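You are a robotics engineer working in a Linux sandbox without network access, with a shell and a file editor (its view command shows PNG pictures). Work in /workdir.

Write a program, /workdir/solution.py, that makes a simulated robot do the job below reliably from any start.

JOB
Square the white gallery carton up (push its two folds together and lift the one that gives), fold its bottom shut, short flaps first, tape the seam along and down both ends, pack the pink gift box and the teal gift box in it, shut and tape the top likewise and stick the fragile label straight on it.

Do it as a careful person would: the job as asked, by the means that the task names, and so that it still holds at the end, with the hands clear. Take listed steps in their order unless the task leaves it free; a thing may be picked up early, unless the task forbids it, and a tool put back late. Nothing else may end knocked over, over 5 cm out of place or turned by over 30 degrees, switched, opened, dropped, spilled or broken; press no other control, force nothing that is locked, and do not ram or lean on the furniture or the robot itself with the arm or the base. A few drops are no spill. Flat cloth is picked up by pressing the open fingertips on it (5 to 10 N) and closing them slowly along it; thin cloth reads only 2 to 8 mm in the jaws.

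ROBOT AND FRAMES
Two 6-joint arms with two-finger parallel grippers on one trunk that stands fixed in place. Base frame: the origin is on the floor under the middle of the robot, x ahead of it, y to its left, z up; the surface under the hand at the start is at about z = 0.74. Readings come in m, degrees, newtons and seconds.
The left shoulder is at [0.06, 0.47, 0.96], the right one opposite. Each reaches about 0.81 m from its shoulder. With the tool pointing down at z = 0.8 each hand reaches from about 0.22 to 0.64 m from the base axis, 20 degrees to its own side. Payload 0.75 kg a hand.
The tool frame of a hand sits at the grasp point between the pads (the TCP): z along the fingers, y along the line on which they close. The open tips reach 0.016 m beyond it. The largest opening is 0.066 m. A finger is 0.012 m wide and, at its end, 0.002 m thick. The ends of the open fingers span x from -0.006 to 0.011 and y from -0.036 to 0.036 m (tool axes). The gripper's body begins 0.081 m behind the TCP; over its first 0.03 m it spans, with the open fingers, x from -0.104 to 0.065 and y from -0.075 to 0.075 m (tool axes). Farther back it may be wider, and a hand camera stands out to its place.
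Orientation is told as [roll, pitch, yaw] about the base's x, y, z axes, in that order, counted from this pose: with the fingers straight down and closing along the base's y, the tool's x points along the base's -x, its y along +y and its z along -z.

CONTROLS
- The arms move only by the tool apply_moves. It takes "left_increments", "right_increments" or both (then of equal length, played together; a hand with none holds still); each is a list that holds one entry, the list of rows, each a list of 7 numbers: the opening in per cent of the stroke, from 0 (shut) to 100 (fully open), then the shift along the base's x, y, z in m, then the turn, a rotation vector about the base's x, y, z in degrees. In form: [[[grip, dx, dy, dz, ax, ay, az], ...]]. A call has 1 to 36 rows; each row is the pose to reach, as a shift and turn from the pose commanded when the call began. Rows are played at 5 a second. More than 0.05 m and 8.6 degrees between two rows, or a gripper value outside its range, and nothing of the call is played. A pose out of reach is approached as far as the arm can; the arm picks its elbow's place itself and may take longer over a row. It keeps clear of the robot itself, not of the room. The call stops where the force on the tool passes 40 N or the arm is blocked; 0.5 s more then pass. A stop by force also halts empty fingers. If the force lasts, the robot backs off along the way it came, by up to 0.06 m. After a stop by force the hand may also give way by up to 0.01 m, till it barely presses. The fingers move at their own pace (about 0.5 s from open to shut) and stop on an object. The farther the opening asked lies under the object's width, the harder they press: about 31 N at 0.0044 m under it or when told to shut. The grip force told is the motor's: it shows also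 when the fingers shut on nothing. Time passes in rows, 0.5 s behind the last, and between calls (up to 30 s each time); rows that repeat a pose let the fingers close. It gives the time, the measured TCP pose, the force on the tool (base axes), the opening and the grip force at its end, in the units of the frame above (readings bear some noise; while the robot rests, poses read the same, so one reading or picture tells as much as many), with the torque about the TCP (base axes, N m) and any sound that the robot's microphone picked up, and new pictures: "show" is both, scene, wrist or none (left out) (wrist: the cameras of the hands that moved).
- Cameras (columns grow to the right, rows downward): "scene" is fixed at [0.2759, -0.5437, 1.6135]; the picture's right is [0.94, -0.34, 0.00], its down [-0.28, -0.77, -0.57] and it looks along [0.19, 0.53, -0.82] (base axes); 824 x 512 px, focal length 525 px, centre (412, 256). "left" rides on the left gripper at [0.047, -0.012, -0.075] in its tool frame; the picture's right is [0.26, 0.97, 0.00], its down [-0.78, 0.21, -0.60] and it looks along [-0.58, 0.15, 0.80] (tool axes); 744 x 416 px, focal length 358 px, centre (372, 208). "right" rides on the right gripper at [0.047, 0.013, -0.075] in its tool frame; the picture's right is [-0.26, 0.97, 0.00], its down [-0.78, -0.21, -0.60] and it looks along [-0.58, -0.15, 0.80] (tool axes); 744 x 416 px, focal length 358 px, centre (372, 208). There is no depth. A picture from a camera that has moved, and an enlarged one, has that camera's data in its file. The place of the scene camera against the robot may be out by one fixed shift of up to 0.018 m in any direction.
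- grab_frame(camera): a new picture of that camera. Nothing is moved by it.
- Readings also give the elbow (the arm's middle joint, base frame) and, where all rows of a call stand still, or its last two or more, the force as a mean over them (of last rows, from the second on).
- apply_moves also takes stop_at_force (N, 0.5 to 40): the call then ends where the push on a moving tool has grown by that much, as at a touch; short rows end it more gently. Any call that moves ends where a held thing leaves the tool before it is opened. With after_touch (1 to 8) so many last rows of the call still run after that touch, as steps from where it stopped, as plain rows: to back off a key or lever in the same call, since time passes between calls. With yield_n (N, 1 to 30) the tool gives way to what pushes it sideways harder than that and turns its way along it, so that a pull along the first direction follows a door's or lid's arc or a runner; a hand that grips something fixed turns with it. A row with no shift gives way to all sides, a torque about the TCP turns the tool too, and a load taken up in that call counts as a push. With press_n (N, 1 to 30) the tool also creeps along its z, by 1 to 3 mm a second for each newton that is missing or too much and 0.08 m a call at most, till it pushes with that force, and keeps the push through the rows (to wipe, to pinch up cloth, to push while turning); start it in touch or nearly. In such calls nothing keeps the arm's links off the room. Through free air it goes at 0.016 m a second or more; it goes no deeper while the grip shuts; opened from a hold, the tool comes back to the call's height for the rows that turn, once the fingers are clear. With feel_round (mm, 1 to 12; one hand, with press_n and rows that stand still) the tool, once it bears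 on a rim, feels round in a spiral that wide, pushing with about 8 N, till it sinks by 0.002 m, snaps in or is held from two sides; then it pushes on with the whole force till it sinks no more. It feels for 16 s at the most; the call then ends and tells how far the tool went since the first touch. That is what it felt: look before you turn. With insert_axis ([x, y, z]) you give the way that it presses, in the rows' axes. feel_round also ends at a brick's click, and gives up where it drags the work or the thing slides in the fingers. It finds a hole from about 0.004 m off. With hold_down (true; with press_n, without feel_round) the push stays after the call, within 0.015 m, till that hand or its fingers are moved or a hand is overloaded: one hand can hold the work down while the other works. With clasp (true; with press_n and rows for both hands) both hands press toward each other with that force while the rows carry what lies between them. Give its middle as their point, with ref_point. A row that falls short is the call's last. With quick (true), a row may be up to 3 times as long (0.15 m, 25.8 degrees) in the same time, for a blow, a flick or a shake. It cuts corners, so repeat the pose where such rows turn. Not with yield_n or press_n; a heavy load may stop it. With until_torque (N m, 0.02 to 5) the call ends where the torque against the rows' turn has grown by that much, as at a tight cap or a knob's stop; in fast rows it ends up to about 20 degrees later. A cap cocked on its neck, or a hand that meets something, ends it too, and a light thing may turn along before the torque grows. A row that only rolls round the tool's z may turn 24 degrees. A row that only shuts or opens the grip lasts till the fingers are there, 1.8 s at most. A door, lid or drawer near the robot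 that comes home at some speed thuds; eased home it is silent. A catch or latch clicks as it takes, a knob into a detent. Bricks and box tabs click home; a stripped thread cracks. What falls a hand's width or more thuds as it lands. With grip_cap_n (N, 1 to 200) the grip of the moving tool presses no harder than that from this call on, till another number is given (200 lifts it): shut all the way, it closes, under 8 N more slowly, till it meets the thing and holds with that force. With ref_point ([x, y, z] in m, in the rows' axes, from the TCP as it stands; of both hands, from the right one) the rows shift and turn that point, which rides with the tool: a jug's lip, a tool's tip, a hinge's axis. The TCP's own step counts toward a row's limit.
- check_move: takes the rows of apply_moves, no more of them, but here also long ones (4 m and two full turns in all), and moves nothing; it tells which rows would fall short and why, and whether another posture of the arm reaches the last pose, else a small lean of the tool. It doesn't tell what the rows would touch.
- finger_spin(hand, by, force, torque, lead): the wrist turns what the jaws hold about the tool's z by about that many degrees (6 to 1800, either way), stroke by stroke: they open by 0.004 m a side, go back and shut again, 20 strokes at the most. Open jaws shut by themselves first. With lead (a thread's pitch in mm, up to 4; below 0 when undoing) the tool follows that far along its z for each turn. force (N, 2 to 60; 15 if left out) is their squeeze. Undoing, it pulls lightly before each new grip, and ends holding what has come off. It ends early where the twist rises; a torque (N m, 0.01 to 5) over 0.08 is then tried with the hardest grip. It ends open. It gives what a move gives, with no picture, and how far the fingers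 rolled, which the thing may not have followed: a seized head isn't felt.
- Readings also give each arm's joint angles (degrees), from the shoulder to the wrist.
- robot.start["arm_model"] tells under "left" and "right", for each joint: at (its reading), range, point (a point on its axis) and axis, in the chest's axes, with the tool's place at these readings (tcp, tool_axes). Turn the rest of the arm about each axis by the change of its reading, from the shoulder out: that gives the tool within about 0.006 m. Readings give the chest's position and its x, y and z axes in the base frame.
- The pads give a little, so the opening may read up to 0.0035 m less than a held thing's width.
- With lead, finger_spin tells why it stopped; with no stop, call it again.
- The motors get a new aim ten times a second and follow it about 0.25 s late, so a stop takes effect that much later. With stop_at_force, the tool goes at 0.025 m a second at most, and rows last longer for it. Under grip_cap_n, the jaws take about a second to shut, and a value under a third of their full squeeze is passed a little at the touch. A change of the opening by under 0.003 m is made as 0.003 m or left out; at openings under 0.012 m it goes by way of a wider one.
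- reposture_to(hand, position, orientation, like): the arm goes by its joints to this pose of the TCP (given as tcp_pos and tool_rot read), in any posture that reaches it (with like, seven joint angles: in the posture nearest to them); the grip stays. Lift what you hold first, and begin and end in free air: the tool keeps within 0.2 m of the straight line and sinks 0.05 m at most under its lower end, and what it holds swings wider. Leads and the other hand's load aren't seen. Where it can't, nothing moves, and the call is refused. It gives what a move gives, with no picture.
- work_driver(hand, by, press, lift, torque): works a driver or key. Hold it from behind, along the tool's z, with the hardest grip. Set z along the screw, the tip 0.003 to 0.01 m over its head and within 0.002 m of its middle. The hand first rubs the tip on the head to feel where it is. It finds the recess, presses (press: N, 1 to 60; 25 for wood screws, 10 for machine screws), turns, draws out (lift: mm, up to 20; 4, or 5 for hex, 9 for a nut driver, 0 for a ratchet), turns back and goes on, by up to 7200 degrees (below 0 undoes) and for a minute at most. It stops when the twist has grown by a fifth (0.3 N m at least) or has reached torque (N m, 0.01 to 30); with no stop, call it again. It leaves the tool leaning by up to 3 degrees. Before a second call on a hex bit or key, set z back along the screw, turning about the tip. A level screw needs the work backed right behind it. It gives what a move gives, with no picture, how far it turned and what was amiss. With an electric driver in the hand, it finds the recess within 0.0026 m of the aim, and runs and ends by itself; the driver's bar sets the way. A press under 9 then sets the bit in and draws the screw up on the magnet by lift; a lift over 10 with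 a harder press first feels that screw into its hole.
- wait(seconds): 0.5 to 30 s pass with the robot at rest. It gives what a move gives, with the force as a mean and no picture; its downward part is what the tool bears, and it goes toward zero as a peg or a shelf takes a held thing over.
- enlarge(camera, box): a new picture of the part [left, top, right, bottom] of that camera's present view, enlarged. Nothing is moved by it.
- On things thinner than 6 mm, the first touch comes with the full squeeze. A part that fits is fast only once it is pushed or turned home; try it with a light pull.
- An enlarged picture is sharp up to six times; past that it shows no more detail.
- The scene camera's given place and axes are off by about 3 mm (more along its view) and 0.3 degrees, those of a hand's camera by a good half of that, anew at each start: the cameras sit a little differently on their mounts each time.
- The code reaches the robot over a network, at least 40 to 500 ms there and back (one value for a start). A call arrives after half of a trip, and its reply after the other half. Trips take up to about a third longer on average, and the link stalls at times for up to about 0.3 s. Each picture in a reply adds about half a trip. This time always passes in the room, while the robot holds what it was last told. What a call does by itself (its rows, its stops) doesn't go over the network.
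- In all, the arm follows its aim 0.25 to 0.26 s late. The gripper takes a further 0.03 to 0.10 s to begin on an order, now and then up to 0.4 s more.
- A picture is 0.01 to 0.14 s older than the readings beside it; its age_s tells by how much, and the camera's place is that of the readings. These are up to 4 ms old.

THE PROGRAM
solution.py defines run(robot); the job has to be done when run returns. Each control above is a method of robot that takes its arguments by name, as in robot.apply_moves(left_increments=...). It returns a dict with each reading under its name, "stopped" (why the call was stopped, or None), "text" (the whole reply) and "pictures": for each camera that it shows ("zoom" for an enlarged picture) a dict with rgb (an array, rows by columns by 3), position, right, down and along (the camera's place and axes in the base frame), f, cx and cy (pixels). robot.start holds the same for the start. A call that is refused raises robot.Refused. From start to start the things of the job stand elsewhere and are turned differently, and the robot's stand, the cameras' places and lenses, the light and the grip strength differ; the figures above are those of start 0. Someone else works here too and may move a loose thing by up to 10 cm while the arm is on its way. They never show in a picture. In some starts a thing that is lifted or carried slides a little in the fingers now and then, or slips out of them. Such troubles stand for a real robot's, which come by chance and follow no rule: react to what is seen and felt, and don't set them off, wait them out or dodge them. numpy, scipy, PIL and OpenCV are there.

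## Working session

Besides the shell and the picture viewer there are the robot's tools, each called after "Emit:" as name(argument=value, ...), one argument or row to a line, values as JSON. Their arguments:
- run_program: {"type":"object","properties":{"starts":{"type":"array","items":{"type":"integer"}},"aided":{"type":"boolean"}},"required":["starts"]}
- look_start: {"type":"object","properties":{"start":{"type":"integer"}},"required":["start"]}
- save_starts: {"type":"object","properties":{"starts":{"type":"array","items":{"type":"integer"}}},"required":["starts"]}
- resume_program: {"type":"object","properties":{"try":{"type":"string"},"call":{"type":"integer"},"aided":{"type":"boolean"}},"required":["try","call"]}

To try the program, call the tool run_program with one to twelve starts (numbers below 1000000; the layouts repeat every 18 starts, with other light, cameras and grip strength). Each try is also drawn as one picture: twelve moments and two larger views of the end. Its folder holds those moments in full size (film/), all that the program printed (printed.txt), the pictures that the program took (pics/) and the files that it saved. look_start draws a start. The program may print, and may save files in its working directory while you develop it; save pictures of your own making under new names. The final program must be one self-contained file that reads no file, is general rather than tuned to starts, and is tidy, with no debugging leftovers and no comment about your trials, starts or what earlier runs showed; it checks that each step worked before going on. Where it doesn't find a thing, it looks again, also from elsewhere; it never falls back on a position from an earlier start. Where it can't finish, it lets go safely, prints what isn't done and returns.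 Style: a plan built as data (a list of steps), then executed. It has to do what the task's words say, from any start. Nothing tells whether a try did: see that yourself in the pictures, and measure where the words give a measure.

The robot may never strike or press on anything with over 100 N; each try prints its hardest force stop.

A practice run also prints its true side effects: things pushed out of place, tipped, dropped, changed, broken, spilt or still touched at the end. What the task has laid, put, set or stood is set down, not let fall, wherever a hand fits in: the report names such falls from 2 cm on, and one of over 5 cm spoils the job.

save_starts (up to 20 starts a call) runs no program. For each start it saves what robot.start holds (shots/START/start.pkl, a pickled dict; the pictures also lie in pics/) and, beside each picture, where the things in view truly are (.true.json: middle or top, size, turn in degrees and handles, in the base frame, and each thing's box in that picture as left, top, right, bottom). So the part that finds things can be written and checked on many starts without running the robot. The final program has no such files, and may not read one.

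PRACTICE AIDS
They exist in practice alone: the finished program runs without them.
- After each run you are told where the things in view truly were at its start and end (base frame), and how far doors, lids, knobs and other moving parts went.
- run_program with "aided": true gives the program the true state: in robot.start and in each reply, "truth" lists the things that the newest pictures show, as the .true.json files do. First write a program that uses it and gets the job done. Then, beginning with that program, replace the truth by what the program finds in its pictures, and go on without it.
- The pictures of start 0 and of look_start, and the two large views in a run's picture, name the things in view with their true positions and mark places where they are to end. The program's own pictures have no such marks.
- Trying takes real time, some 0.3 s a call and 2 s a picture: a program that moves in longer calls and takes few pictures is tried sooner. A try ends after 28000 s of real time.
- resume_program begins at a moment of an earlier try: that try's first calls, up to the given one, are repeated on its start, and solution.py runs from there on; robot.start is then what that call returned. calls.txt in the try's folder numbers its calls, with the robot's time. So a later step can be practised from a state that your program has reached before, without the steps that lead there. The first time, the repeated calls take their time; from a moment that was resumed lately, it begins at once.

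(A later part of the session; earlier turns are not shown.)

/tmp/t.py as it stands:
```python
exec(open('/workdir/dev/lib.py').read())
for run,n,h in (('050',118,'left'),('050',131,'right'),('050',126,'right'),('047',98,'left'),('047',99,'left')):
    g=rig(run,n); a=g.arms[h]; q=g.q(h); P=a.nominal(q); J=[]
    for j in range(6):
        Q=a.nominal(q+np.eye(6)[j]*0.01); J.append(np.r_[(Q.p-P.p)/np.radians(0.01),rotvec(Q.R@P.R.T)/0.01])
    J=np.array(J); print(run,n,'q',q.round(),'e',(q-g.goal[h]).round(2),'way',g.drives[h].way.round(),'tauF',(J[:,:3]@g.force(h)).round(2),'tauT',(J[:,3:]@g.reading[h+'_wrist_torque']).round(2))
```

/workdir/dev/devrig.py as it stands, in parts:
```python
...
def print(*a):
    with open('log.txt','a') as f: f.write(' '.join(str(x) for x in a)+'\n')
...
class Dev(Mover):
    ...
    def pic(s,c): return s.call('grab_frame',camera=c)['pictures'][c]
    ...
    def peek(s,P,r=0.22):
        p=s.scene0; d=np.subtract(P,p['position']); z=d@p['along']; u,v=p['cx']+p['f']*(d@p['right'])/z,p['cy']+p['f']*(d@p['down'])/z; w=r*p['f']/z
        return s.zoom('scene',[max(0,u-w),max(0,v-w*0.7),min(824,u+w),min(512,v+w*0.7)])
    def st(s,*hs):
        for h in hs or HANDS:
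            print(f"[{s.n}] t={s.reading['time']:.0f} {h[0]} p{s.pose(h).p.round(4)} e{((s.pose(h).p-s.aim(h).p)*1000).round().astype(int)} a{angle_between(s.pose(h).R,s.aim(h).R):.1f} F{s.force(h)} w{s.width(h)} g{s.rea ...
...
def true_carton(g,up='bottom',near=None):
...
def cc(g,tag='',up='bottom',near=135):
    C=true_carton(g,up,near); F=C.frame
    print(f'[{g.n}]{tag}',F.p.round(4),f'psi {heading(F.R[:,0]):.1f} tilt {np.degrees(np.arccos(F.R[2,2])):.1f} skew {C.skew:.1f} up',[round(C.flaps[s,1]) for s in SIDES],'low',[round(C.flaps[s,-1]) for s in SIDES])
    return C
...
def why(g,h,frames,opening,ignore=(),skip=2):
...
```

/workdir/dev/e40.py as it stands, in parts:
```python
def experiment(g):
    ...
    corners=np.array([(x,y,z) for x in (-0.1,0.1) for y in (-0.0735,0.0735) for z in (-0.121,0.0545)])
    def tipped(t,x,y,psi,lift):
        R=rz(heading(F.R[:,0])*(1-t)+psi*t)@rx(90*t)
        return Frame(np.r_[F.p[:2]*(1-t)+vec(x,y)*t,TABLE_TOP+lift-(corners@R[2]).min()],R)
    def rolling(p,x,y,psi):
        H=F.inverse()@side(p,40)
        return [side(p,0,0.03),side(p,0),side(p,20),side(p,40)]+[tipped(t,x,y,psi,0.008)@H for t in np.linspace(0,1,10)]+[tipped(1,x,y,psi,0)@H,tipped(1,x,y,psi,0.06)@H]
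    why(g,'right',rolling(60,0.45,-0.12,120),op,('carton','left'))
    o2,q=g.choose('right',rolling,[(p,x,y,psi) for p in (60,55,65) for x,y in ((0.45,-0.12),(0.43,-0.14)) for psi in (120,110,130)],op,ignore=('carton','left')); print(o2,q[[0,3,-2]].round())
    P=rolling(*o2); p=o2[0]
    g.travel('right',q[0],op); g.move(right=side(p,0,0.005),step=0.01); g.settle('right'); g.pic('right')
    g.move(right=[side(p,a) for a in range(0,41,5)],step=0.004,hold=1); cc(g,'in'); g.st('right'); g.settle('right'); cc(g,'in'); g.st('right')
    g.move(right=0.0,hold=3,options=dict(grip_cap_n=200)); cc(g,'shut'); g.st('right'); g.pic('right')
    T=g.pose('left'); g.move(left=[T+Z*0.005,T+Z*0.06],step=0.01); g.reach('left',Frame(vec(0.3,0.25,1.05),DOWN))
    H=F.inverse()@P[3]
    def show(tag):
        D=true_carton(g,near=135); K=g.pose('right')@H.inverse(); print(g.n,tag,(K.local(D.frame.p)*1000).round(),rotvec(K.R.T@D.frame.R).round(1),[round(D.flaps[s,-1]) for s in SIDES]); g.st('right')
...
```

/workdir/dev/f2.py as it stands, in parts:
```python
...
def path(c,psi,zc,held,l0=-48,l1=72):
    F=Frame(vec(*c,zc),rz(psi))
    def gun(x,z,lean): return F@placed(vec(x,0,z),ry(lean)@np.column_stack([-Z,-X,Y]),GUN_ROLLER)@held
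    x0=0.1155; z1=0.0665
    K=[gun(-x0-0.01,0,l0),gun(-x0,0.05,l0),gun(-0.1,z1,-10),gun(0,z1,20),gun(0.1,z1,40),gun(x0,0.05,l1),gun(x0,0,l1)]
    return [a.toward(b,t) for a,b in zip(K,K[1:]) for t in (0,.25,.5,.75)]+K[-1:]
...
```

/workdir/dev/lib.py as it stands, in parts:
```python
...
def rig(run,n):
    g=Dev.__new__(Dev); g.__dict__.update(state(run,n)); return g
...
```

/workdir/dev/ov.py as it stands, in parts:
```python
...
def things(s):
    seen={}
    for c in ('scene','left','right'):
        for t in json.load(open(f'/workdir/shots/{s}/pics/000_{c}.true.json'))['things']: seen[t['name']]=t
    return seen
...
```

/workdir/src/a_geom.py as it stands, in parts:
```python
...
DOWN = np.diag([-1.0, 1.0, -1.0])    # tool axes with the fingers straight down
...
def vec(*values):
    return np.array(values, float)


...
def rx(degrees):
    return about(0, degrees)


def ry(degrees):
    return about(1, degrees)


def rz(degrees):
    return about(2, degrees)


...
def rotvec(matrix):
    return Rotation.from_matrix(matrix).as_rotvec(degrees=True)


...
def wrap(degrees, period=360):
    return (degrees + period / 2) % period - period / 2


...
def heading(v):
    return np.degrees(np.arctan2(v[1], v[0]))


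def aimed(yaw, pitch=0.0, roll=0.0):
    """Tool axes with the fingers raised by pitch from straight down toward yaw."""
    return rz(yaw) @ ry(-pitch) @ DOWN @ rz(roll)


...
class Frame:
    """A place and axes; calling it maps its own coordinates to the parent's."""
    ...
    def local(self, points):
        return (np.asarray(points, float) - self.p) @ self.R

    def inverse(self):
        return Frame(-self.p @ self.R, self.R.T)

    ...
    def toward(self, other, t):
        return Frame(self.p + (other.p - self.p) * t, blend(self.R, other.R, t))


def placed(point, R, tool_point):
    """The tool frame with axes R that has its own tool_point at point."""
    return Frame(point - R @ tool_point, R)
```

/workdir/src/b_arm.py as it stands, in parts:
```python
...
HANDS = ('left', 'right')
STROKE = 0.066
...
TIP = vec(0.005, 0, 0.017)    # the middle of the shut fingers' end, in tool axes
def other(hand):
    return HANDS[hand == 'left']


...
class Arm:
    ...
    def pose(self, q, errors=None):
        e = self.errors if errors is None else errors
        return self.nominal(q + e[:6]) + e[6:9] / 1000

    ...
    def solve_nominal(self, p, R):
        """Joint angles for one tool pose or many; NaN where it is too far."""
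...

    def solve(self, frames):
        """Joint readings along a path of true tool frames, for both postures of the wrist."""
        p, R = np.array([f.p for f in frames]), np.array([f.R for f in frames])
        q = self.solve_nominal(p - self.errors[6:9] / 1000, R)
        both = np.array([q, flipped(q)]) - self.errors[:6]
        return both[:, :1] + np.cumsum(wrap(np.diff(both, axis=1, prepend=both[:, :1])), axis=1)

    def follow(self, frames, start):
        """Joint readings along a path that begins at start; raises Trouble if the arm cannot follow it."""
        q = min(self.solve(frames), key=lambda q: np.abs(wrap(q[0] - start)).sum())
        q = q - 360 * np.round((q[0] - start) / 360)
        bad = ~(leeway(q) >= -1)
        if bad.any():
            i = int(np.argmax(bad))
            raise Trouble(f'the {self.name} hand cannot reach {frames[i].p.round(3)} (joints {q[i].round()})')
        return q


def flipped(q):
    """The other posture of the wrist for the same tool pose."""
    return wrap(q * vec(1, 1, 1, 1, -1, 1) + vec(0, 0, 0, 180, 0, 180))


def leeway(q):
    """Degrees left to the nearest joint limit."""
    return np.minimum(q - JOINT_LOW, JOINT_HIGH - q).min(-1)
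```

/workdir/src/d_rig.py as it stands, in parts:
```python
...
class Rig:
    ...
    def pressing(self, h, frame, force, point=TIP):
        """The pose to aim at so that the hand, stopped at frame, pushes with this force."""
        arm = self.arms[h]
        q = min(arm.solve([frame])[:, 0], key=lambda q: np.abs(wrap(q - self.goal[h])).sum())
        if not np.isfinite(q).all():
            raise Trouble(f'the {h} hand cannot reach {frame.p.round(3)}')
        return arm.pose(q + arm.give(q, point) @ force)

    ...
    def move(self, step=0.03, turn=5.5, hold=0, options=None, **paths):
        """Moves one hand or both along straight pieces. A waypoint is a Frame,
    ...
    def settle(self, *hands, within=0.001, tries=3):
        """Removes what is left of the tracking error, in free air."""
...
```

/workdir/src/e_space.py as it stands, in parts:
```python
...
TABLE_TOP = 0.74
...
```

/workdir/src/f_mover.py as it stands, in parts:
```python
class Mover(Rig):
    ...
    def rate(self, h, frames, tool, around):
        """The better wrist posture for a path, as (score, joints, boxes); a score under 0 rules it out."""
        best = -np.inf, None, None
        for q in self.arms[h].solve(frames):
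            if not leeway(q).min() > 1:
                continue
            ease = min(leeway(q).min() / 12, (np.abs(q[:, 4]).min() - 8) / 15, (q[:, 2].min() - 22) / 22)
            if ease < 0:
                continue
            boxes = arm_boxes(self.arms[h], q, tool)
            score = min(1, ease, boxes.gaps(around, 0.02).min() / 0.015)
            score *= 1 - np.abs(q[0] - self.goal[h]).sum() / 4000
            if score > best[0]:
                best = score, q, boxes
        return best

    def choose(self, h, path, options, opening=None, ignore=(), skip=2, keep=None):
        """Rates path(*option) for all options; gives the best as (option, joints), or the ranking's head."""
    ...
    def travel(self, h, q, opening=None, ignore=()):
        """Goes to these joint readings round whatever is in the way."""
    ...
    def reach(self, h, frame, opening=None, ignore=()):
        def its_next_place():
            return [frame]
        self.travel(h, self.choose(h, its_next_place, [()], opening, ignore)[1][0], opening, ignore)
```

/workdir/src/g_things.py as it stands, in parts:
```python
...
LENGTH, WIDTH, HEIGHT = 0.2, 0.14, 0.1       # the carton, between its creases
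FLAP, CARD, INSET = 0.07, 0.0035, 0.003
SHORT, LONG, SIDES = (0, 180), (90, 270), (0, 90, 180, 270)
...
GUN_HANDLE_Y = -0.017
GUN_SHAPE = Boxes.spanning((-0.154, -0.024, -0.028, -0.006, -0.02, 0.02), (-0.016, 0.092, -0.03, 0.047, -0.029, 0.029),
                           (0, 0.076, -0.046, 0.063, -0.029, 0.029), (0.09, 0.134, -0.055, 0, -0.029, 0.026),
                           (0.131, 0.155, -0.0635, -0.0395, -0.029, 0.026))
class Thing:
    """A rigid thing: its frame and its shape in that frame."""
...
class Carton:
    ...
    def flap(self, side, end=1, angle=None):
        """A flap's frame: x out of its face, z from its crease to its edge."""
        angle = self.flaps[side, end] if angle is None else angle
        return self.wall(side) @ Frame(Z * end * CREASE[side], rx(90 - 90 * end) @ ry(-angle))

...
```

```bash
cd /workdir; python3 - <<'E'
import re
p='src/b_arm.py'; s=open(p).read()
a=s.index("    def solve(self, frames):"); b=s.index("    def follow(")
s=s[:a]+'''    def solve(self, frames):
        """Joint readings along a path of true tool frames, for both postures of the wrist.
        Where the wrist passes through its straight posture, its joints go on evenly."""
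        p, R = np.array([f.p for f in frames]), np.array([f.R for f in frames])
        q = self.solve_nominal(p - self.errors[6:9] / 1000, R)
        rows = np.arange(len(q))
        bent = rows[~(q[:, 4] < 7) | (rows == 0) | (rows == rows[-1])]
        crossed = (np.abs(wrap(np.diff(q[bent, 3], prepend=q[0, 3]))) > 100) & (q[bent, 4] < 25)
        one = np.where(np.cumsum(crossed)[:, None] % 2, flipped(q[bent]), q[bent])
        both = np.array([one, flipped(one)]) - self.errors[:6]
        both = both[:, :1] + np.cumsum(wrap(np.diff(both, axis=1, prepend=both[:, :1])), axis=1)
        return np.array([[np.interp(rows, bent, joint) for joint in path.T] for path in both]).transpose(0, 2, 1)

'''+s[b:]
open(p,'w').write(s)
p='src/f_mover.py'; s=open(p).read()
s=s.replace("ease = min(leeway(q).min() / 12, (np.abs(q[:, 4]).min() - 8) / 15, (q[:, 2].min() - 22) / 22)",
"swing = np.abs(np.diff(q[:, 3], prepend=q[0, 3]))[np.abs(q[:, 4]) < 20].max(initial=0)\n            ease = min(leeway(q).min() / 12, (np.abs(q[[0, -1], 4]).min() - 8) / 15, (q[:, 2].min() - 22) / 22,\n                       (45 - swing) / 30)")
open(p,'w').write(s)
p='dev/e40.py'; s=open(p).read()
s=s.replace("R=rz(heading(F.R[:,0])*(1-t)+psi*t)@rx(90*t)","u=min(1,t*5); R=rz(heading(F.R[:,0])*(1-u)+psi*u)@rx(90*t)").replace("for psi in (120,110,130)","for psi in range(104,125,2)")
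open(p,'w').write(s)
E
V=v dev/mk dev/e40.py 064 177
```

```text
dry ok
[177] [ 0.4112 -0.1509  0.861 ] psi 129.7 tilt 0.0 skew -2.1 up [90, 90, 90, 90] low [0, 2, 0, 0]
(160, 45, 180)
[181] [ 0.4112 -0.1509  0.861 ] psi 129.7 tilt 0.0 skew -2.1 up [90, 90, 90, 90] low [0, 2, 0, 0]
 leeway [-4.0, -6.0, -8.0, -9.0, -9.0, -8.0, -20.0, -27.0, -14.0, -12.0, -10.0, -10.0, -9.0, -9.0, -9.0, -9.0] q4 [67.0, 61.0, 57.0, 53.0, 51.0, 32.0, 12.0, -9.0, -27.0, -43.0, -58.0, -72.0, -86.0, -100.0, -99.0, -108.0] q2min 64.0
 leeway [27.0, 30.0, 31.0, 33.0, 35.0, 36.0, 38.0, 44.0, 51.0, 56.0, 51.0, 45.0, 36.0, 23.0, 24.0, 16.0] q4 [-66.0, -61.0, -57.0, -52.0, -51.0, -32.0, -11.0, 9.0, 27.0, 43.0, 58.0, 73.0, 86.0, 101.0, 100.0, 108.0] q2min 64.0
    table [0.0, 0.0, 3.0, 13.0, 20.0, 20.0, 20.0, 20.0, 20.0, 20.0, 20.0, 20.0, 20.0, 20.0, 20.0, 20.0]
(55, 0.45, -0.12, 118) [[ 21.  33. 148. -20. -56.  -1.]
 [ 25.  32. 136. -19. -43.   4.]
 [ 32.  46.  64.  -2. 106.   4.]]
[188]in [ 0.4112 -0.1509  0.861 ] psi 129.7 tilt 0.0 skew -2.1 up [90, 90, 90, 90] low [0, 2, 0, 0]
[188] t=480 r p[ 0.4459 -0.2547  0.7975] e[ 9  4 23] a3.0 F[ 6.2 -0.9 -5.2] w0.03 g0.1
[191]in [ 0.4112 -0.1509  0.861 ] psi 129.7 tilt 0.0 skew -2.1 up [90, 90, 90, 90] low [0, 2, 0, 0]
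[191] t=480 r p[ 0.4344 -0.2604  0.7713] e[-3 -1 -4] a0.6 F[ 6.2 -0.9 -5.2] w0.03 g0.1
[192]shut [ 0.4112 -0.1509  0.861 ] psi 129.7 tilt 0.0 skew -2.1 up [90, 90, 90, 90] low [0, 2, 0, 0]
[192] t=480 r p[ 0.4344 -0.2604  0.7713] e[-3 -1 -4] a0.6 F[ 6.2 -0.9 -5.2] w0.0 g0.1
196 lifted [  0.   0. -15.] [ 0.7 -0.2  0. ] [0, 2, 0, 0]
[196] t=480 r p[ 0.4384 -0.2586  0.7898] e[1 1 7] a0.8 F[ 6.2 -0.9 -5.2] w0.0 g0.1
197 half [ -3.   3. -30.] [-40.5   4.4  11.4] [0, 2, 0, 0]
[197] t=480 r p[ 0.3931 -0.27    0.8489] e[ 0 -1 -5] a0.7 F[ 6.2 -0.9 -5.2] w0.0 g0.1
199 rolled [ -9.  40. -49.] [-89.7   9.6   9. ] [0, 2, 0, 0]
[199] t=480 r p[ 0.4214 -0.2488  0.8699] e[ 0  0 -1] a0.4 F[ 6.2 -0.9 -5.2] w0.0 g0.1
201 down [ -9.  49. -48.] [-89.8   9.6   9. ] [0, 2, 0, 0]
[201] t=480 r p[ 0.4204 -0.2494  0.8603] e[-1 -1 -2] a0.5 F[ 6.2 -0.9 -5.2] w0.0 g0.1
203 free [ -9. -24. -52.] [-88.3   9.5   9. ] [0, 2, 0, 0]
[203] t=480 r p[ 0.4222 -0.2484  0.9322] e[ 1  0 10] a1.4 F[ 6.2 -0.9 -5.2] w0.03 g0.1
[204] [ 0.4112 -0.1509  0.861 ] psi 129.7 tilt 0.0 skew -2.1 up [90, 90, 90, 90] low [0, 2, 0, 0]
end call 204
```

Emit:
resume_program(
  try="064_start6",
  call=177,
  aided=true,
)

```text
start 6: the program ran to its end; ended at 537 s after 27 calls; force stops 0; side effects: none; picture: runs/069_start6/film.png
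truly, at the start (base frame, m): white gallery carton middle [0.47, -0.02, 0.742], turned -90.0 degrees; pink gift box middle [0.379, 0.22, 0.757], turned -93.0 degrees; white gallery carton inside top [0.425, -0.02, 0.813], turned -90.0 degrees; teal gift box middle [0.473, 0.229, 0.757], turned -105.0 degrees; fragile label middle [0.585, 0.26, 0.815], turned -93.0 degrees; white gallery carton front bottom flap middle [0.384, -0.02, 0.742], turned to 0.0 degrees (shut 90.0, open 0.0); white gallery carton left bottom flap middle [0.388, 0.01, 0.748], turned to 0.0 degrees (shut 90.0, open 0.0); white gallery carton back bottom flap middle [0.384, -0.16, 0.751], turned to 0.0 degrees (shut 90.0, open 0.0); label feeder middle [0.611, 0.259, 0.777], turned -93.0 degrees; white gallery carton right bottom flap middle [0.388, -0.19, 0.744], turned to -0.0 degrees (shut 90.0, open 0.0); white gallery carton left wall middle [0.47, 0.01, 0.748], turned to 2.0 degrees (shut 90.0, open 0.0); white gallery carton back wall middle [0.47, -0.16, 0.751], turned to 178.0 degrees (shut 90.0, open 0.0); white gallery carton right wall middle [0.47, -0.19, 0.744], turned to 2.0 degrees (shut 90.0, open 0.0); white gallery carton left top flap middle [0.552, 0.01, 0.748], turned to 0.0 degrees (shut 90.0, open 0.0); white gallery carton front top flap middle [0.556, -0.02, 0.742], turned to 0.0 degrees (shut 90.0, open 0.0); white gallery carton back top flap middle [0.556, -0.16, 0.751], turned to 0.0 degrees (shut 90.0, open 0.0)
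truly, at the end (base frame, m): white gallery carton middle [0.504, -0.043, 0.861], turned 142.0 degrees; pink gift box middle [0.379, 0.22, 0.757], turned -93.0 degrees; teal gift box middle [0.473, 0.229, 0.757], turned -105.0 degrees; fragile label middle [0.585, 0.26, 0.815], turned -93.0 degrees; white gallery carton back wall middle [0.413, -0.154, 0.861], turned to 92.1 degrees (shut 90.0, open 0.0); white gallery carton back bottom flap middle [0.434, -0.126, 0.912], turned to 90.3 degrees (shut 90.0, open 0.0); white gallery carton left wall middle [0.539, -0.161, 0.861], turned to 87.9 degrees (shut 90.0, open 0.0); white gallery carton back top flap middle [0.412, -0.154, 0.775], turned to -0.9 degrees (shut 90.0, open 0.0); white gallery carton front bottom flap middle [0.483, -0.072, 0.912], turned to 90.3 degrees (shut 90.0, open 0.0); white gallery carton right bottom flap middle [0.406, -0.059, 0.908], turned to 90.2 degrees (shut 90.0, open 0.0); white gallery carton left top flap middle [0.539, -0.161, 0.779], turned to 0.0 degrees (shut 90.0, open 0.0); white gallery carton right wall middle [0.378, -0.036, 0.861], turned to 87.9 degrees (shut 90.0, open 0.0); white gallery carton right top flap middle [0.378, -0.036, 0.779], turned to -0.0 degrees (shut 90.0, open 0.0); red tape gun middle [0.519, -0.46, 0.769], turned 9.0 degrees; label feeder middle [0.611, 0.259, 0.777], turned -93.0 degrees; carton leaflet middle [0.84, -0.116, 0.873], turned -96.0 degrees
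truly, parts that move: white gallery carton front bottom flap turns from 90 (shut) to 0 (open) degrees: 0 at the start, 0 to 90.4 on the way, 90.3 at the end; white gallery carton left bottom flap turns from 90 (shut) to 0 (open) degrees: 0 at the start, 0 to 90.6 on the way, 90.3 at the end; white gallery carton back bottom flap turns from 90 (shut) to 0 (open) degrees: 0 at the start, 0 to 90.3 on the way, 90.3 at the end; white gallery carton right bottom flap turns from 90 (shut) to 0 (open) degrees: -0 at the start, -0 to 90.2 on the way, 90.2 at the end; white gallery carton left wall turns from 90 (shut) to 0 (open) degrees: 2 at the start, 2 to 87.9 on the way, 87.9 at the end; white gallery carton back wall turns from 90 (shut) to 0 (open) degrees: 178 at the start, 92.1 to 178 on the way, 92.1 at the end; white gallery carton right wall turns from 90 (shut) to 0 (open) degrees: 2 at the start, 2 to 87.9 on the way, 87.9 at the end; white gallery carton left top flap turns from 90 (shut) to 0 (open) degrees: 0 at the start, 0 to 0 on the way, 0 at the end
```

```bash
cd /workdir; dev/see 5 3 0.6 | grep -v leeway
```

```text
[177] [ 0.4112 -0.1509  0.861 ] psi 129.7 tilt 0.0 skew -2.1 up [90, 90, 90, 90] low [0, 2, 0, 0]
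(160, 45, 180)
[181] [ 0.4112 -0.1509  0.861 ] psi 129.7 tilt 0.0 skew -2.1 up [90, 90, 90, 90] low [0, 2, 0, 0]
    table [0.0, 0.0, 3.0, 13.0, 20.0, 20.0, 20.0, 20.0, 20.0, 20.0, 20.0, 20.0, 20.0, 20.0, 20.0, 20.0]
(55, 0.45, -0.12, 118) [[ 21.  33. 148. -20. -56.  -1.]
 [ 25.  32. 136. -19. -43.   4.]
 [ 32.  46.  64.  -2. 106.   4.]]
[188]in [ 0.421  -0.1448  0.8688] psi 138.7 tilt 6.3 skew -2.1 up [90, 90, 90, 90] low [0, 12, 0, 0]
[188] t=512 r p[ 0.4334 -0.2621  0.7737] e[-4 -3 -1] a0.7 F[ -8.9  -7.  -12.1] w0.0295 g0.1
[191]in [ 0.4244 -0.1426  0.8712] psi 141.1 tilt 8.2 skew -2.1 up [90, 90, 90, 90] low [0, 12, 0, 0]
[191] t=515 r p[ 0.4375 -0.2587  0.7751] e[0 0 0] a0.2 F[-5.9 -6.6  7. ] w0.0297 g0.1
[192]shut [ 0.4244 -0.1426  0.8712] psi 141.1 tilt 8.2 skew -2.1 up [90, 90, 90, 90] low [0, 12, 0, 0]
[192] t=516 r p[ 0.4391 -0.2561  0.7764] e[2 3 1] a0.5 F[-4.7 -3.   5.5] w0.0 g15.8
196 lifted [ -2. -27.   3.] [17.3  1.4 12.3] [0, 1, 0, 0]
[196] t=525 r p[ 0.4406 -0.2538  0.7898] e[3 5 7] a1.4 F[ 4.7  1.2 -9.6] w0.0 g16.0
197 half [ 1. -8. -3.] [-23.   11.6  21.5] [0, 1, 0, 0]
[197] t=528 r p[ 0.3958 -0.2656  0.8528] e[ 2  3 -1] a0.6 F[-8.3 -4.7  1.4] w0.0 g15.7
199 rolled [11. 60. 11.] [-53.8  27.5  17.4] [0, -3, 0, 0]
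[199] t=532 r p[ 0.4271 -0.2438  0.8831] e[ 6  5 13] a3.1 F[-10.1  -8.8  12.7] w0.0 g15.5
201 down [11. 62. 11.] [-52.   27.7  17.1] [0, -4, 0, 0]
[201] t=534 r p[ 0.4293 -0.2421  0.8809] e[ 8  7 18] a3.9 F[ 7.4  5.  22.8] w0.0 g16.4
203 free [20. 26. 26.] [-52.2  22.5  11.5] [0, -1, 0, 0]
[203] t=537 r p[ 0.423  -0.2462  0.9225] e[2 2 0] a1.2 F[ 0.1 -0.6 -6.5] w0.03 g0.0
[204] [ 0.4664 -0.0875  0.9029] psi 142.3 tilt 35.7 skew -2.1 up [90, 90, 90, 90] low [0, -1, 0, 0]
end call 204
```

View /workdir/pics/m.png

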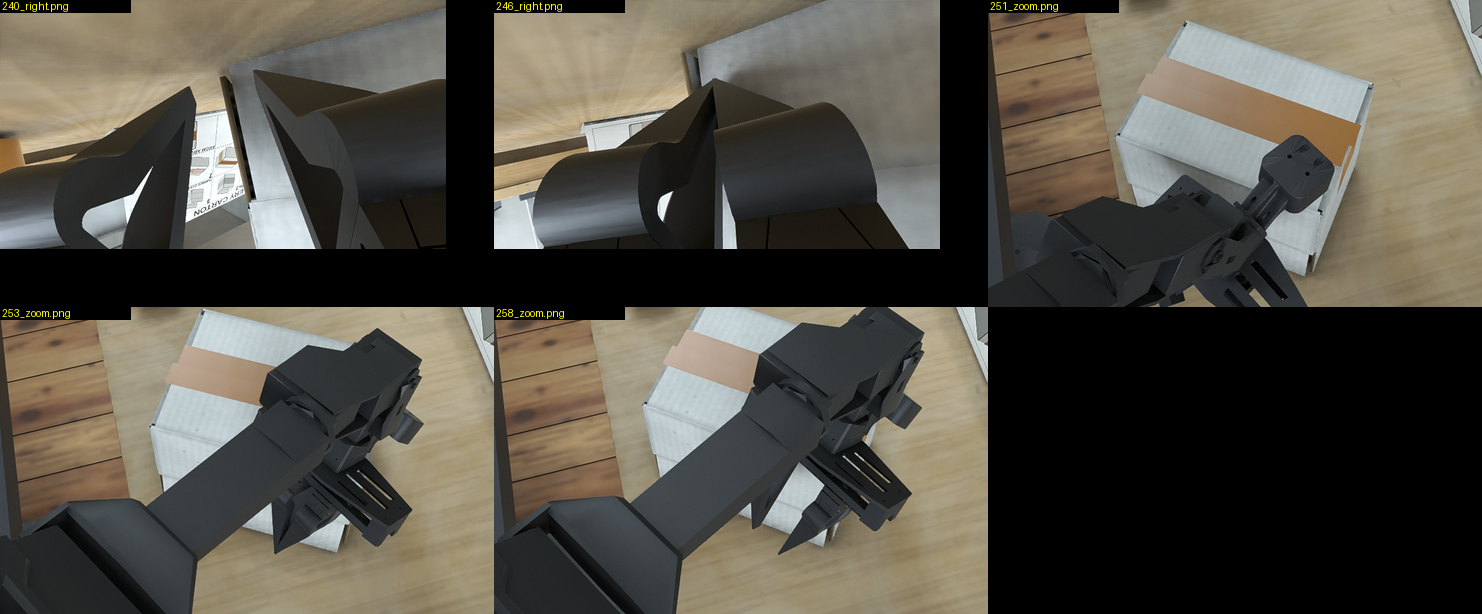

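```bash
cd /workdir
cat > dev/e41.py <<'E'
def experiment(g):
    C=cc(g); F=C.frame; top=0.0545; op=0.028
    g.reach('left',Frame(vec(0.3,0.2,1.02),DOWN))
    def push(d): return placed(F(0,0.078-d,-0.1),F.R@aimed(270,50,0),TIP)
    g.reach('right',push(-0.02),STROKE); g.move(right=push(0.055),step=0.008); g.move(right=[push(0.02),push(0)+Z*0.1]); C=cc(g,'pushed'); F=C.frame
    def steady(yaw,p,s,z=0): return placed(F(0.02,0.02,top+z),aimed(yaw,p,s),TIP)
    def steadying(*o): return [steady(*o,0.04),steady(*o)]
    o,q=g.choose('right',steadying,[(yaw,p,s) for p in (45,30) for yaw in (75,60,45) for s in (0,180)],0.04,ignore=('carton',)); print(o)
    g.travel('right',q[0],0.04); g.move(right=steady(*o,0.004),step=0.01); g.move(right=g.pressing('right',steady(*o),-Z*15),step=0.005,hold=1); cc(g)
    def side(p,a,out=0,r=0.056):
        tip=F.local(C.flap(0,-1,a)(CARD/2,0,r)); tip[1]=F.local(C.flap(90,-1)(0,0,0.04))[1]
        return placed(F(tip+X*out),F.R@aimed(180,p,0),vec(0.001,0,0.017))
    def lying(x,y,psi): return Frame(vec(x,y,TABLE_TOP+WIDTH/2+CARD),rz(psi)@rx(90))
    def rolling(p,x,y,psi):
        H=F.inverse()@side(p,40); K=lying(x,y,psi)
        return [side(p,0,0.015),side(p,0),side(p,20),side(p,40)]+[(F+Z*0.04).toward(K+Z*0.07,t)@H for t in np.linspace(0,1,10)]+[K@H,K@H+K.R@X*0.06]
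    why(g,'left',rolling(60,0.45,-0.12,120),op,('carton',))
    o2,q=g.choose('left',rolling,[(p,x,y,psi) for p in (60,) for x,y in ((0.45,-0.12),(0.44,-0.08)) for psi in (120,110,130)],op,ignore=('carton','right')); print(o2,q[[0,3,-2]].round())
    P=rolling(*o2); p=o2[0]
    g.travel('left',q[0],op); g.move(left=side(p,0,0.005),step=0.01); g.settle('left'); g.pic('left')
    g.move(left=[side(p,a) for a in range(0,41,5)],step=0.004,hold=1); cc(g,'in'); g.st('left'); g.settle('left'); cc(g,'in'); g.st('left')
    g.move(left=0.0,hold=3,options=dict(grip_cap_n=200)); cc(g,'shut'); g.st('left'); g.pic('left')
    T=g.pose('right'); g.move(right=[T+Z*0.005,T+Z*0.06],step=0.01); g.reach('right',Frame(vec(0.33,-0.35,1.05),DOWN))
    H=F.inverse()@P[3]
    def show(tag):
        D=true_carton(g,near=135); K=g.pose('left')@H.inverse(); print(g.n,tag,(K.local(D.frame.p)*1000).round(),rotvec(K.R.T@D.frame.R).round(1),[round(D.flaps[s,-1]) for s in SIDES]); g.st('left')
    g.move(left=P[4],step=0.008); show('lifted')
    g.move(left=P[5:9],step=0.015,turn=4); show('half'); g.peek(F.p)
    g.move(left=P[9:-2],step=0.015,turn=4); show('rolled'); g.peek(F.p)
    g.move(left=P[-2],step=0.008); show('down')
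    g.move(left=op,hold=2); g.move(left=P[-1],step=0.01); show('free'); g.peek(F.p); cc(g)
E
sed "s|C=cc(g,'pushed'); F=C.frame|F=C.frame=C.frame-F.R@Y*0.05|" dev/e41.py > /tmp/t.py; V=v dev/mk /tmp/t.py 064 177 | head -14; dev/mk dev/e41.py 064 177
```

```text
dry ok
[177] [ 0.4112 -0.1509  0.861 ] psi 129.7 tilt 0.0 skew -2.1 up [90, 90, 90, 90] low [0, 2, 0, 0]
(75, 45, 0)
[185] [ 0.4497 -0.1189  0.861 ] psi 129.7 tilt 0.0 skew -2.1 up [90, 90, 90, 90] low [0, 2, 0, 0]
 leeway [14.0, 16.0, 18.0, 17.0, 23.0, 10.0, -24.0, -58.0, -81.0, -96.0, -107.0, -116.0, -124.0, -131.0, -124.0, -117.0] q4 [32.0, 29.0, 27.0, 23.0, 21.0, 16.0, 14.0, 16.0, 21.0, 27.0, 34.0, 41.0, 49.0, 56.0, 61.0, 68.0] q2min 88.0
 leeway [21.0, 20.0, 18.0, 17.0, 23.0, 25.0, 27.0, 29.0, 30.0, 31.0, 31.0, 31.0, 31.0, 29.0, 20.0, 26.0] q4 [-30.0, -28.0, -25.0, -22.0, -19.0, -14.0, -12.0, -14.0, -19.0, -26.0, -33.0, -40.0, -47.0, -54.0, -59.0, -66.0] q2min 88.0
    trunk [-8.0, -4.0, 9.0, 20.0, 20.0, 20.0, 20.0, 20.0, 20.0, 20.0, 20.0, 20.0, 20.0, 20.0, 20.0, 20.0]
    table [6.0, 6.0, 9.0, 18.0, 20.0, 20.0, 20.0, 20.0, 20.0, 20.0, 20.0, 20.0, 20.0, 20.0, 20.0, 20.0]
TROUBLE the left hand has no posture for rolling [18]
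end call 185
dry ok
TROUBLE the left hand has no posture for rolling [18]
```

```bash
cd /workdir; cat > dev/e41.py <<'E'
def experiment(g):
    C=cc(g); F=C.frame; top=0.0545; op=0.028; psi0=heading(F.R[:,0])
    g.reach('left',Frame(vec(0.3,0.2,1.02),DOWN))
    def steady(yaw,p,s,z=0): return placed(F(0.0,-0.02,top+z),aimed(yaw,p,s),TIP)
    def steadying(*o): return [steady(*o,0.04),steady(*o)]
    o,q=g.choose('right',steadying,[(yaw,p,s) for p in (45,30) for yaw in (75,60,45) for s in (0,180)],0.04,ignore=('carton',)); print(o)
    g.travel('right',q[0],0.04); g.move(right=steady(*o,0.004),step=0.01); g.move(right=g.pressing('right',steady(*o),-Z*15),step=0.005,hold=1); cc(g)
    y=F.local(C.flap(270,-1)(0,0,0.04))[1]
    def side(p,d): return placed(F(0.1035-d,y,-0.094),F.R@aimed(180,p,0),vec(0.001,0,0.017))
    corners=np.array([(x,y,z) for x in (-0.1035,0.1035) for y in (-0.0735,0.0735) for z in (-0.121,0.0545)])
    def tipped(t,x,y,psi,lift):
        u=min(1,t*5); R=rz(psi0*(1-u)+psi*u)@ry(-90*t)
        return Frame(np.r_[F.p[:2]*(1-t)+vec(x,y)*t,TABLE_TOP+lift-(corners@R[2]).min()],R)
    def rolling(p,x,y,psi):
        H=F.inverse()@side(p,0.036); E=tipped(1,x,y,psi,0)@H
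        return [side(p,-0.02),side(p,0),side(p,0.036)]+[tipped(t,x,y,psi,0.006)@H for t in np.linspace(0,1,10)]+[E,E-E.R[:,2]*0.06]
    why(g,'left',rolling(60,0.44,-0.1,125),op,('carton',))
    o2,q=g.choose('left',rolling,[(p,x,y,psi) for p in (60,) for x,y in ((0.44,-0.1),(0.44,-0.07)) for psi in range(116,137,2)],op,ignore=('carton','right')); print(o2,q[[0,2,5,-2]].round())
    P=rolling(*o2); p=o2[0]
    g.travel('left',q[0],op); g.move(left=side(p,-0.005),step=0.01); g.settle('left'); g.pic('left')
    g.move(left=P[2],step=0.004,hold=1); cc(g,'in'); g.st('left'); g.settle('left'); cc(g,'in'); g.st('left')
    g.move(left=0.0,hold=3,options=dict(grip_cap_n=200)); cc(g,'shut'); g.st('left'); g.pic('left')
    T=g.pose('right'); g.move(right=[T+Z*0.005,T+Z*0.06],step=0.01); g.reach('right',Frame(vec(0.28,-0.4,1.05),DOWN))
    H=F.inverse()@P[2]
    def show(tag):
        D=true_carton(g,near=None); K=g.pose('left')@H.inverse()
        if D.frame.R[:,1]@K.R[:,1]<0: D.frame=D.frame@Frame(vec(0,0,0),rz(180))
        print(g.n,tag,(K.local(D.frame.p)*1000).round(),rotvec(K.R.T@D.frame.R).round(1),[round(D.flaps[s,-1]) for s in SIDES]); g.st('left')
    g.move(left=P[3:5],step=0.008); show('lifted')
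    g.move(left=P[5:8],step=0.015,turn=4); show('half'); g.peek(F.p)
    g.move(left=P[8:-2],step=0.015,turn=4); show('rolled'); g.peek(F.p)
    g.move(left=P[-2],step=0.008); show('down')
    g.move(left=op,hold=2); g.move(left=P[-1],step=0.01); show('free'); g.peek(F.p); cc(g)
E
V=v dev/mk dev/e41.py 064 177 | head -12
```

```text
dry ok
[177] [ 0.4112 -0.1509  0.861 ] psi 129.7 tilt 0.0 skew -2.1 up [90, 90, 90, 90] low [0, 2, 0, 0]
(75, 45, 180)
[181] [ 0.4112 -0.1509  0.861 ] psi 129.7 tilt 0.0 skew -2.1 up [90, 90, 90, 90] low [0, 2, 0, 0]
 leeway [0.0, 1.0, 3.0, 4.0, 3.0, 2.0, -1.0, -2.0, -3.0, -4.0, nan, nan, nan, nan, nan] q4 [32.0, 29.0, 23.0, 23.0, 4.0, -14.0, -34.0, -53.0, -73.0, -100.0, nan, nan, nan, nan, nan] q2min nan
 leeway [25.0, 23.0, 19.0, 20.0, 26.0, 32.0, 34.0, 32.0, 26.0, 10.0, nan, nan, nan, nan, nan] q4 [-30.0, -27.0, -22.0, -21.0, -2.0, 16.0, 35.0, 54.0, 75.0, 101.0, nan, nan, nan, nan, nan] q2min nan
TROUBLE the left hand has no posture for rolling [18]
end call 181
```

```bash
cd /workdir; cat > dev/f5.py <<'E'
exec(open('/workdir/dev/lib.py').read())
g=rig('064',177); g.things={}
for h in HANDS: g.arms[h].errors=np.zeros(15)
corners=np.array([(x,y,z) for x in (-0.1035,0.1035) for y in (-0.0735,0.0735) for z in (-0.121,0.0545)])
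def scan(h,end):
  for (x,y,psi0) in [(0.41,-0.155,133),(0.42,-0.17,130),(0.43,-0.19,127),(0.44,-0.2,125),(0.45,-0.2,122),(0.45,-0.16,125),(0.46,-0.2,120)]:
    F=Frame(vec(x,y,0.861),rz(psi0)); out=[]
    for p in (50,55,60):
        def side(d,s=0): return placed(F(end*(0.1035-d),0.0718,-0.096),F.R@aimed(90+90*end,p,s),vec(0.001,0,0.017))
        def tipped(t,x,y,psi,lift):
            R=rz(psi0*(1-t)+psi*t)@rx(90*t)
            return Frame(np.r_[F.p[:2]*(1-t)+vec(x,y)*t,TABLE_TOP+lift-(corners@R[2]).min()],R)
        def rolling(x,y,psi):
            H=F.inverse()@side(0.034); E=tipped(1,x,y,psi,0)@H
            return [side(-0.01),side(0),side(0.034)]+[tipped(t,x,y,psi,0.01)@H for t in np.linspace(0,1,10)]+[E,E-E.R[:,2]*0.05]
        try: r=g.choose(h,rolling,[(x,y,psi) for x,y in ((0.45,-0.12),(0.45,-0.16),(0.44,-0.2)) for psi in range(80,141,10)],0.028,ignore=(other(h),),keep=1)[0]; out.append((round(r[0],2),r[1],np.abs(r[2][:,4]).min().round()))
        except Trouble: out.append(None)
    print(h,x,y,psi0,*out)
scan('left',1); scan('right',-1)
E
python3 dev/f5.py | sed 's/np.float64//g'
```

```text
left 0.41 -0.155 133 None None None
left 0.42 -0.17 130 None None None
left 0.43 -0.19 127 ((0.37), (0.45, -0.12, 110), (3.0)) ((0.21), (0.45, -0.12, 90), (4.0)) None
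left 0.44 -0.2 125 ((0.27), (0.44, -0.2, 130), (11.0)) ((0.46), (0.45, -0.12, 90), (1.0)) None
left 0.45 -0.2 122 ((0.03), (0.45, -0.12, 130), (8.0)) ((0.18), (0.45, -0.12, 90), (2.0)) ((0.58), (0.45, -0.12, 140), (8.0))
left 0.45 -0.16 125 ((0.22), (0.45, -0.12, 100), (0.0)) ((0.56), (0.45, -0.12, 120), (3.0)) ((0.41), (0.45, -0.12, 120), (13.0))
left 0.46 -0.2 120 None ((0.11), (0.45, -0.12, 90), (2.0)) ((0.54), (0.45, -0.12, 140), (7.0))
right 0.41 -0.155 133 ((0.89), (0.45, -0.12, 80), (79.0)) ((0.88), (0.45, -0.12, 80), (83.0)) ((0.79), (0.45, -0.12, 80), (88.0))
right 0.42 -0.17 130 ((0.89), (0.45, -0.12, 80), (78.0)) ((0.88), (0.45, -0.12, 80), (83.0)) ((0.79), (0.45, -0.12, 80), (87.0))
right 0.43 -0.19 127 ((0.89), (0.45, -0.12, 80), (78.0)) ((0.89), (0.45, -0.12, 80), (82.0)) ((0.79), (0.45, -0.12, 80), (86.0))
right 0.44 -0.2 125 ((0.89), (0.45, -0.12, 80), (78.0)) ((0.89), (0.45, -0.12, 80), (82.0)) ((0.79), (0.45, -0.12, 80), (86.0))
right 0.45 -0.2 122 ((0.89), (0.45, -0.12, 80), (76.0)) ((0.89), (0.45, -0.12, 80), (80.0)) ((0.8), (0.45, -0.12, 80), (84.0))
right 0.45 -0.16 125 ((0.89), (0.45, -0.12, 80), (77.0)) ((0.89), (0.45, -0.12, 80), (81.0)) ((0.79), (0.45, -0.12, 80), (85.0))
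right 0.46 -0.2 120 ((0.89), (0.45, -0.12, 80), (75.0)) ((0.89), (0.45, -0.12, 80), (80.0)) ((0.8), (0.45, -0.12, 80), (84.0))
```

```bash
cd /workdir; cat > dev/e41.py <<'E'
def experiment(g):
    C=cc(g); F=C.frame; top=0.0545; op=0.028; psi0=heading(F.R[:,0])
    g.reach('right',Frame(vec(0.3,-0.36,1.02),DOWN))
    def steady(yaw,p,s,z=0): return placed(F(0.0,0.0,top+z),F.R@aimed(yaw,p,s),TIP)
    def steadying(*o): return [steady(*o,0.04),steady(*o)]
    o,q=g.choose('left',steadying,[(yaw,p,s) for p in (60,45) for yaw in (180,160) for s in (0,180)],0.05,ignore=('carton',)); print(o)
    g.travel('left',q[0],0.05); g.move(left=steady(*o,0.004),step=0.01); g.move(left=g.pressing('left',steady(*o),-Z*15),step=0.005,hold=1); cc(g)
    y=F.local(C.flap(90,-1)(0,0,0.04))[1]
    def side(p,d): return placed(F(-0.1035+d,y,-0.096),F.R@aimed(0,p,0),vec(0.001,0,0.017))
    corners=np.array([(x,y,z) for x in (-0.1035,0.1035) for y in (-0.0735,0.0735) for z in (-0.121,0.0545)])
    def tipped(t,x,y,psi,lift):
        R=rz(psi0*(1-t)+psi*t)@rx(90*t)
        return Frame(np.r_[F.p[:2]*(1-t)+vec(x,y)*t,TABLE_TOP+lift-(corners@R[2]).min()],R)
    def rolling(p,x,y,psi):
        H=F.inverse()@side(p,0.034); E=tipped(1,x,y,psi,0)@H
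        return [side(p,-0.012),side(p,0),side(p,0.034)]+[tipped(t,x,y,psi,0.012)@H for t in np.linspace(0,1,10)]+[E,E-E.R[:,2]*0.06]
    why(g,'right',rolling(55,0.46,-0.1,90),op,('carton',))
    o2,q=g.choose('right',rolling,[(p,x,y,psi) for p in (55,) for x,y in ((0.46,-0.1),) for psi in (90,80)],op,ignore=('carton','left')); print(o2,q[[0,2,5,-2]].round())
    P=rolling(*o2); p=o2[0]
    g.travel('right',q[0],op); g.move(right=side(p,-0.005),step=0.01); g.settle('right'); g.pic('right')
    g.move(right=P[2],step=0.004,hold=1); cc(g,'in'); g.st('right'); g.settle('right'); cc(g,'in'); g.st('right')
    g.move(right=0.0,hold=3,options=dict(grip_cap_n=200)); cc(g,'shut'); g.st('right'); g.pic('right')
    T=g.pose('left'); g.move(left=[T+Z*0.005,T+Z*0.06],step=0.01); g.reach('left',Frame(vec(0.3,0.25,1.05),DOWN))
    H=F.inverse()@P[2]
    def show(tag):
        D=true_carton(g,near=None); K=g.pose('right')@H.inverse()
        if D.frame.R[:,0]@K.R[:,0]<0: D.frame=D.frame@Frame(vec(0,0,0),rz(180))
        print(g.n,tag,(K.local(D.frame.p)*1000).round(),rotvec(K.R.T@D.frame.R).round(1),[round(D.flaps[s,-1]) for s in SIDES]); g.st('right')
    g.move(right=P[3:5],step=0.008); show('lifted')
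    g.move(right=P[5:8],step=0.015,turn=4); show('half'); g.peek(F.p)
    g.move(right=P[8:-2],step=0.015,turn=4); show('rolled'); g.peek(F.p)
    g.move(right=P[-2],step=0.008); show('down')
    g.move(right=op,hold=2); g.move(right=P[-1],step=0.01); show('free'); g.peek(F.p); cc(g)
E
V=v dev/mk dev/e41.py 064 177 | head -14
```

```text
dry ok
[177] [ 0.4112 -0.1509  0.861 ] psi 129.7 tilt 0.0 skew -2.1 up [90, 90, 90, 90] low [0, 2, 0, 0]
(160, 45, 180)
[181] [ 0.4112 -0.1509  0.861 ] psi 129.7 tilt 0.0 skew -2.1 up [90, 90, 90, 90] low [0, 2, 0, 0]
 leeway [16.0, 17.0, 20.0, 21.0, 25.0, 28.0, 30.0, 30.0, 28.0, 26.0, 24.0, 23.0, 22.0, 21.0, 17.0] q4 [86.0, 85.0, 81.0, 82.0, 84.0, 87.0, 90.0, 94.0, 96.0, 98.0, 100.0, 101.0, 102.0, 102.0, 107.0] q2min 83.0
    gun [-12.0, 0.0, 20.0, 20.0, 20.0, 20.0, 20.0, 20.0, 20.0, 20.0, 20.0, 20.0, 20.0, 20.0, 20.0]
 leeway [16.0, 17.0, 20.0, 21.0, 19.0, 16.0, 13.0, 10.0, 7.0, 5.0, 3.0, 2.0, 1.0, 2.0, -4.0] q4 [-86.0, -84.0, -80.0, -81.0, -84.0, -87.0, -90.0, -93.0, -96.0, -98.0, -100.0, -101.0, -102.0, -101.0, -107.0] q2min 83.0
    gun [-12.0, 0.0, 20.0, 20.0, 20.0, 20.0, 20.0, 20.0, 20.0, 20.0, 20.0, 20.0, 20.0, 20.0, 20.0]
TROUBLE the right hand has no posture for rolling [18]
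end call 181
```

```bash
cd /workdir; python3 - <<'E'
p='dev/e41.py'; s=open(p).read()
s=s.replace("""    g.reach('right',Frame(vec(0.3,-0.36,1.02),DOWN))
""","""    t=g.truth['red tape gun']; G=Frame(t['centre'],rz(t['yaw'])); T=G@Frame(vec(-0.042,GUN_HANDLE_Y,0.0),aimed(0,35,180))
    g.reach('right',T-T.R[:,2]*0.07,STROKE); g.move(right=T,step=0.015); g.move(right=0.0,hold=3,options=dict(grip_cap_n=200)); g.st('right')
    g.move(right=[T+Z*0.004,T+Z*0.004-Y*0.08,T-Y*0.08],step=0.01); g.move(right=STROKE,hold=2); g.move(right=T-Y*0.08-T.R[:,2]*0.08); g.things['gun']=Thing(G-Y*0.08,GUN_SHAPE)
    g.reach('right',Frame(vec(0.3,-0.36,1.02),DOWN))
""")
open(p,'w').write(s)
E
V=v dev/mk dev/e41.py 064 177 | head -9 | cut -c1-200
```

```text
dry ok
[177] [ 0.4112 -0.1509  0.861 ] psi 129.7 tilt 0.0 skew -2.1 up [90, 90, 90, 90] low [0, 2, 0, 0]
[180] t=480 r p[ 0.4867 -0.4839  0.778 ] e[ 6 -1  9] a1.8 F[ 6.2 -0.9 -5.2] w0.0 g0.1
(160, 45, 180)
[187] [ 0.4112 -0.1509  0.861 ] psi 129.7 tilt 0.0 skew -2.1 up [90, 90, 90, 90] low [0, 2, 0, 0]
 leeway [16.0, 17.0, 20.0, 21.0, 25.0, 28.0, 30.0, 30.0, 28.0, 26.0, 24.0, 23.0, 22.0, 21.0, 17.0] q4 [86.0, 85.0, 81.0, 82.0, 84.0, 87.0, 90.0, 94.0, 96.0, 98.0, 100.0, 101.0, 102.0, 102.0, 107.0] q2
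 leeway [16.0, 17.0, 20.0, 21.0, 19.0, 16.0, 13.0, 10.0, 7.0, 5.0, 3.0, 2.0, 1.0, 2.0, -4.0] q4 [-86.0, -84.0, -80.0, -81.0, -84.0, -87.0, -90.0, -93.0, -96.0, -98.0, -100.0, -101.0, -102.0, -101.0, -
(55, 0.46, -0.1, 90) [[   7.   52.   83.   40.   86. -144.]
 [  11.   48.   90.   44.   81. -144.]
```

Emit:
resume_program(
  try="064_start6",
  call=177,
  aided=true,
)

```text
start 6: the program ran to its end; ended at 552 s after 33 calls; force stops 0; side effects: none; picture: runs/070_start6/film.png
truly, at the start (base frame, m): white gallery carton middle [0.47, -0.02, 0.742], turned -90.0 degrees; pink gift box middle [0.379, 0.22, 0.757], turned -93.0 degrees; white gallery carton inside top [0.425, -0.02, 0.813], turned -90.0 degrees; teal gift box middle [0.473, 0.229, 0.757], turned -105.0 degrees; fragile label middle [0.585, 0.26, 0.815], turned -93.0 degrees; white gallery carton front bottom flap middle [0.384, -0.02, 0.742], turned to 0.0 degrees (shut 90.0, open 0.0); white gallery carton left bottom flap middle [0.388, 0.01, 0.748], turned to 0.0 degrees (shut 90.0, open 0.0); white gallery carton back bottom flap middle [0.384, -0.16, 0.751], turned to 0.0 degrees (shut 90.0, open 0.0); label feeder middle [0.611, 0.259, 0.777], turned -93.0 degrees; white gallery carton right bottom flap middle [0.388, -0.19, 0.744], turned to -0.0 degrees (shut 90.0, open 0.0); white gallery carton left wall middle [0.47, 0.01, 0.748], turned to 2.0 degrees (shut 90.0, open 0.0); white gallery carton back wall middle [0.47, -0.16, 0.751], turned to 178.0 degrees (shut 90.0, open 0.0); white gallery carton right wall middle [0.47, -0.19, 0.744], turned to 2.0 degrees (shut 90.0, open 0.0); white gallery carton left top flap middle [0.552, 0.01, 0.748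], turned to 0.0 degrees (shut 90.0, open 0.0); white gallery carton front top flap middle [0.556, -0.02, 0.742], turned to 0.0 degrees (shut 90.0, open 0.0); white gallery carton back top flap middle [0.556, -0.16, 0.751], turned to 0.0 degrees (shut 90.0, open 0.0)
truly, at the end (base frame, m): white gallery carton middle [0.467, -0.09, 0.742], turned 100.0 degrees; pink gift box middle [0.379, 0.22, 0.757], turned -93.0 degrees; teal gift box middle [0.473, 0.229, 0.757], turned -105.0 degrees; fragile label middle [0.585, 0.26, 0.815], turned -93.0 degrees; white gallery carton left top flap middle [0.403, -0.192, 0.813], turned to 17.5 degrees (shut 90.0, open 0.0); white gallery carton left wall middle [0.485, -0.188, 0.814], turned to 87.9 degrees (shut 90.0, open 0.0); white gallery carton back top flap middle [0.381, -0.101, 0.885], turned to 0.2 degrees (shut 90.0, open 0.0); white gallery carton back wall middle [0.466, -0.085, 0.885], turned to 92.1 degrees (shut 90.0, open 0.0); white gallery carton front top flap middle [0.382, -0.106, 0.742], turned to 1.2 degrees (shut 90.0, open 0.0); white gallery carton back bottom flap middle [0.516, -0.076, 0.85], turned to 90.3 degrees (shut 90.0, open 0.0); white gallery carton front bottom flap middle [0.516, -0.081, 0.777], turned to 90.3 degrees (shut 90.0, open 0.0); white gallery carton right top flap middle [0.367, -0.002, 0.813], turned to -0.0 degrees (shut 90.0, open 0.0); white gallery carton right bottom flap middle [0.5, -0.014, 0.815], turned to 90.0 degrees (shut 90.0, open 0.0); white gallery carton right wall middle [0.448, 0.012, 0.814], turned to 87.9 degrees (shut 90.0, open 0.0); red tape gun middle [0.521, -0.54, 0.769], turned 9.0 degrees; label feeder middle [0.611, 0.259, 0.777], turned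 -93.0 degrees
truly, parts that move: white gallery carton front bottom flap turns from 90 (shut) to 0 (open) degrees: 0 at the start, 0 to 90.4 on the way, 90.3 at the end; white gallery carton left bottom flap turns from 90 (shut) to 0 (open) degrees: 0 at the start, 0 to 90.1 on the way, 90 at the end; white gallery carton back bottom flap turns from 90 (shut) to 0 (open) degrees: 0 at the start, 0 to 90.3 on the way, 90.3 at the end; white gallery carton right bottom flap turns from 90 (shut) to 0 (open) degrees: -0 at the start, -0 to 90.2 on the way, 90 at the end; white gallery carton left wall turns from 90 (shut) to 0 (open) degrees: 2 at the start, 2 to 87.9 on the way, 87.9 at the end; white gallery carton back wall turns from 90 (shut) to 0 (open) degrees: 178 at the start, 92.1 to 178 on the way, 92.1 at the end; white gallery carton right wall turns from 90 (shut) to 0 (open) degrees: 2 at the start, 2 to 87.9 on the way, 87.9 at the end; white gallery carton left top flap turns from 90 (shut) to 0 (open) degrees: 0 at the start, 0 to 35.3 on the way, 17.5 at the end
```

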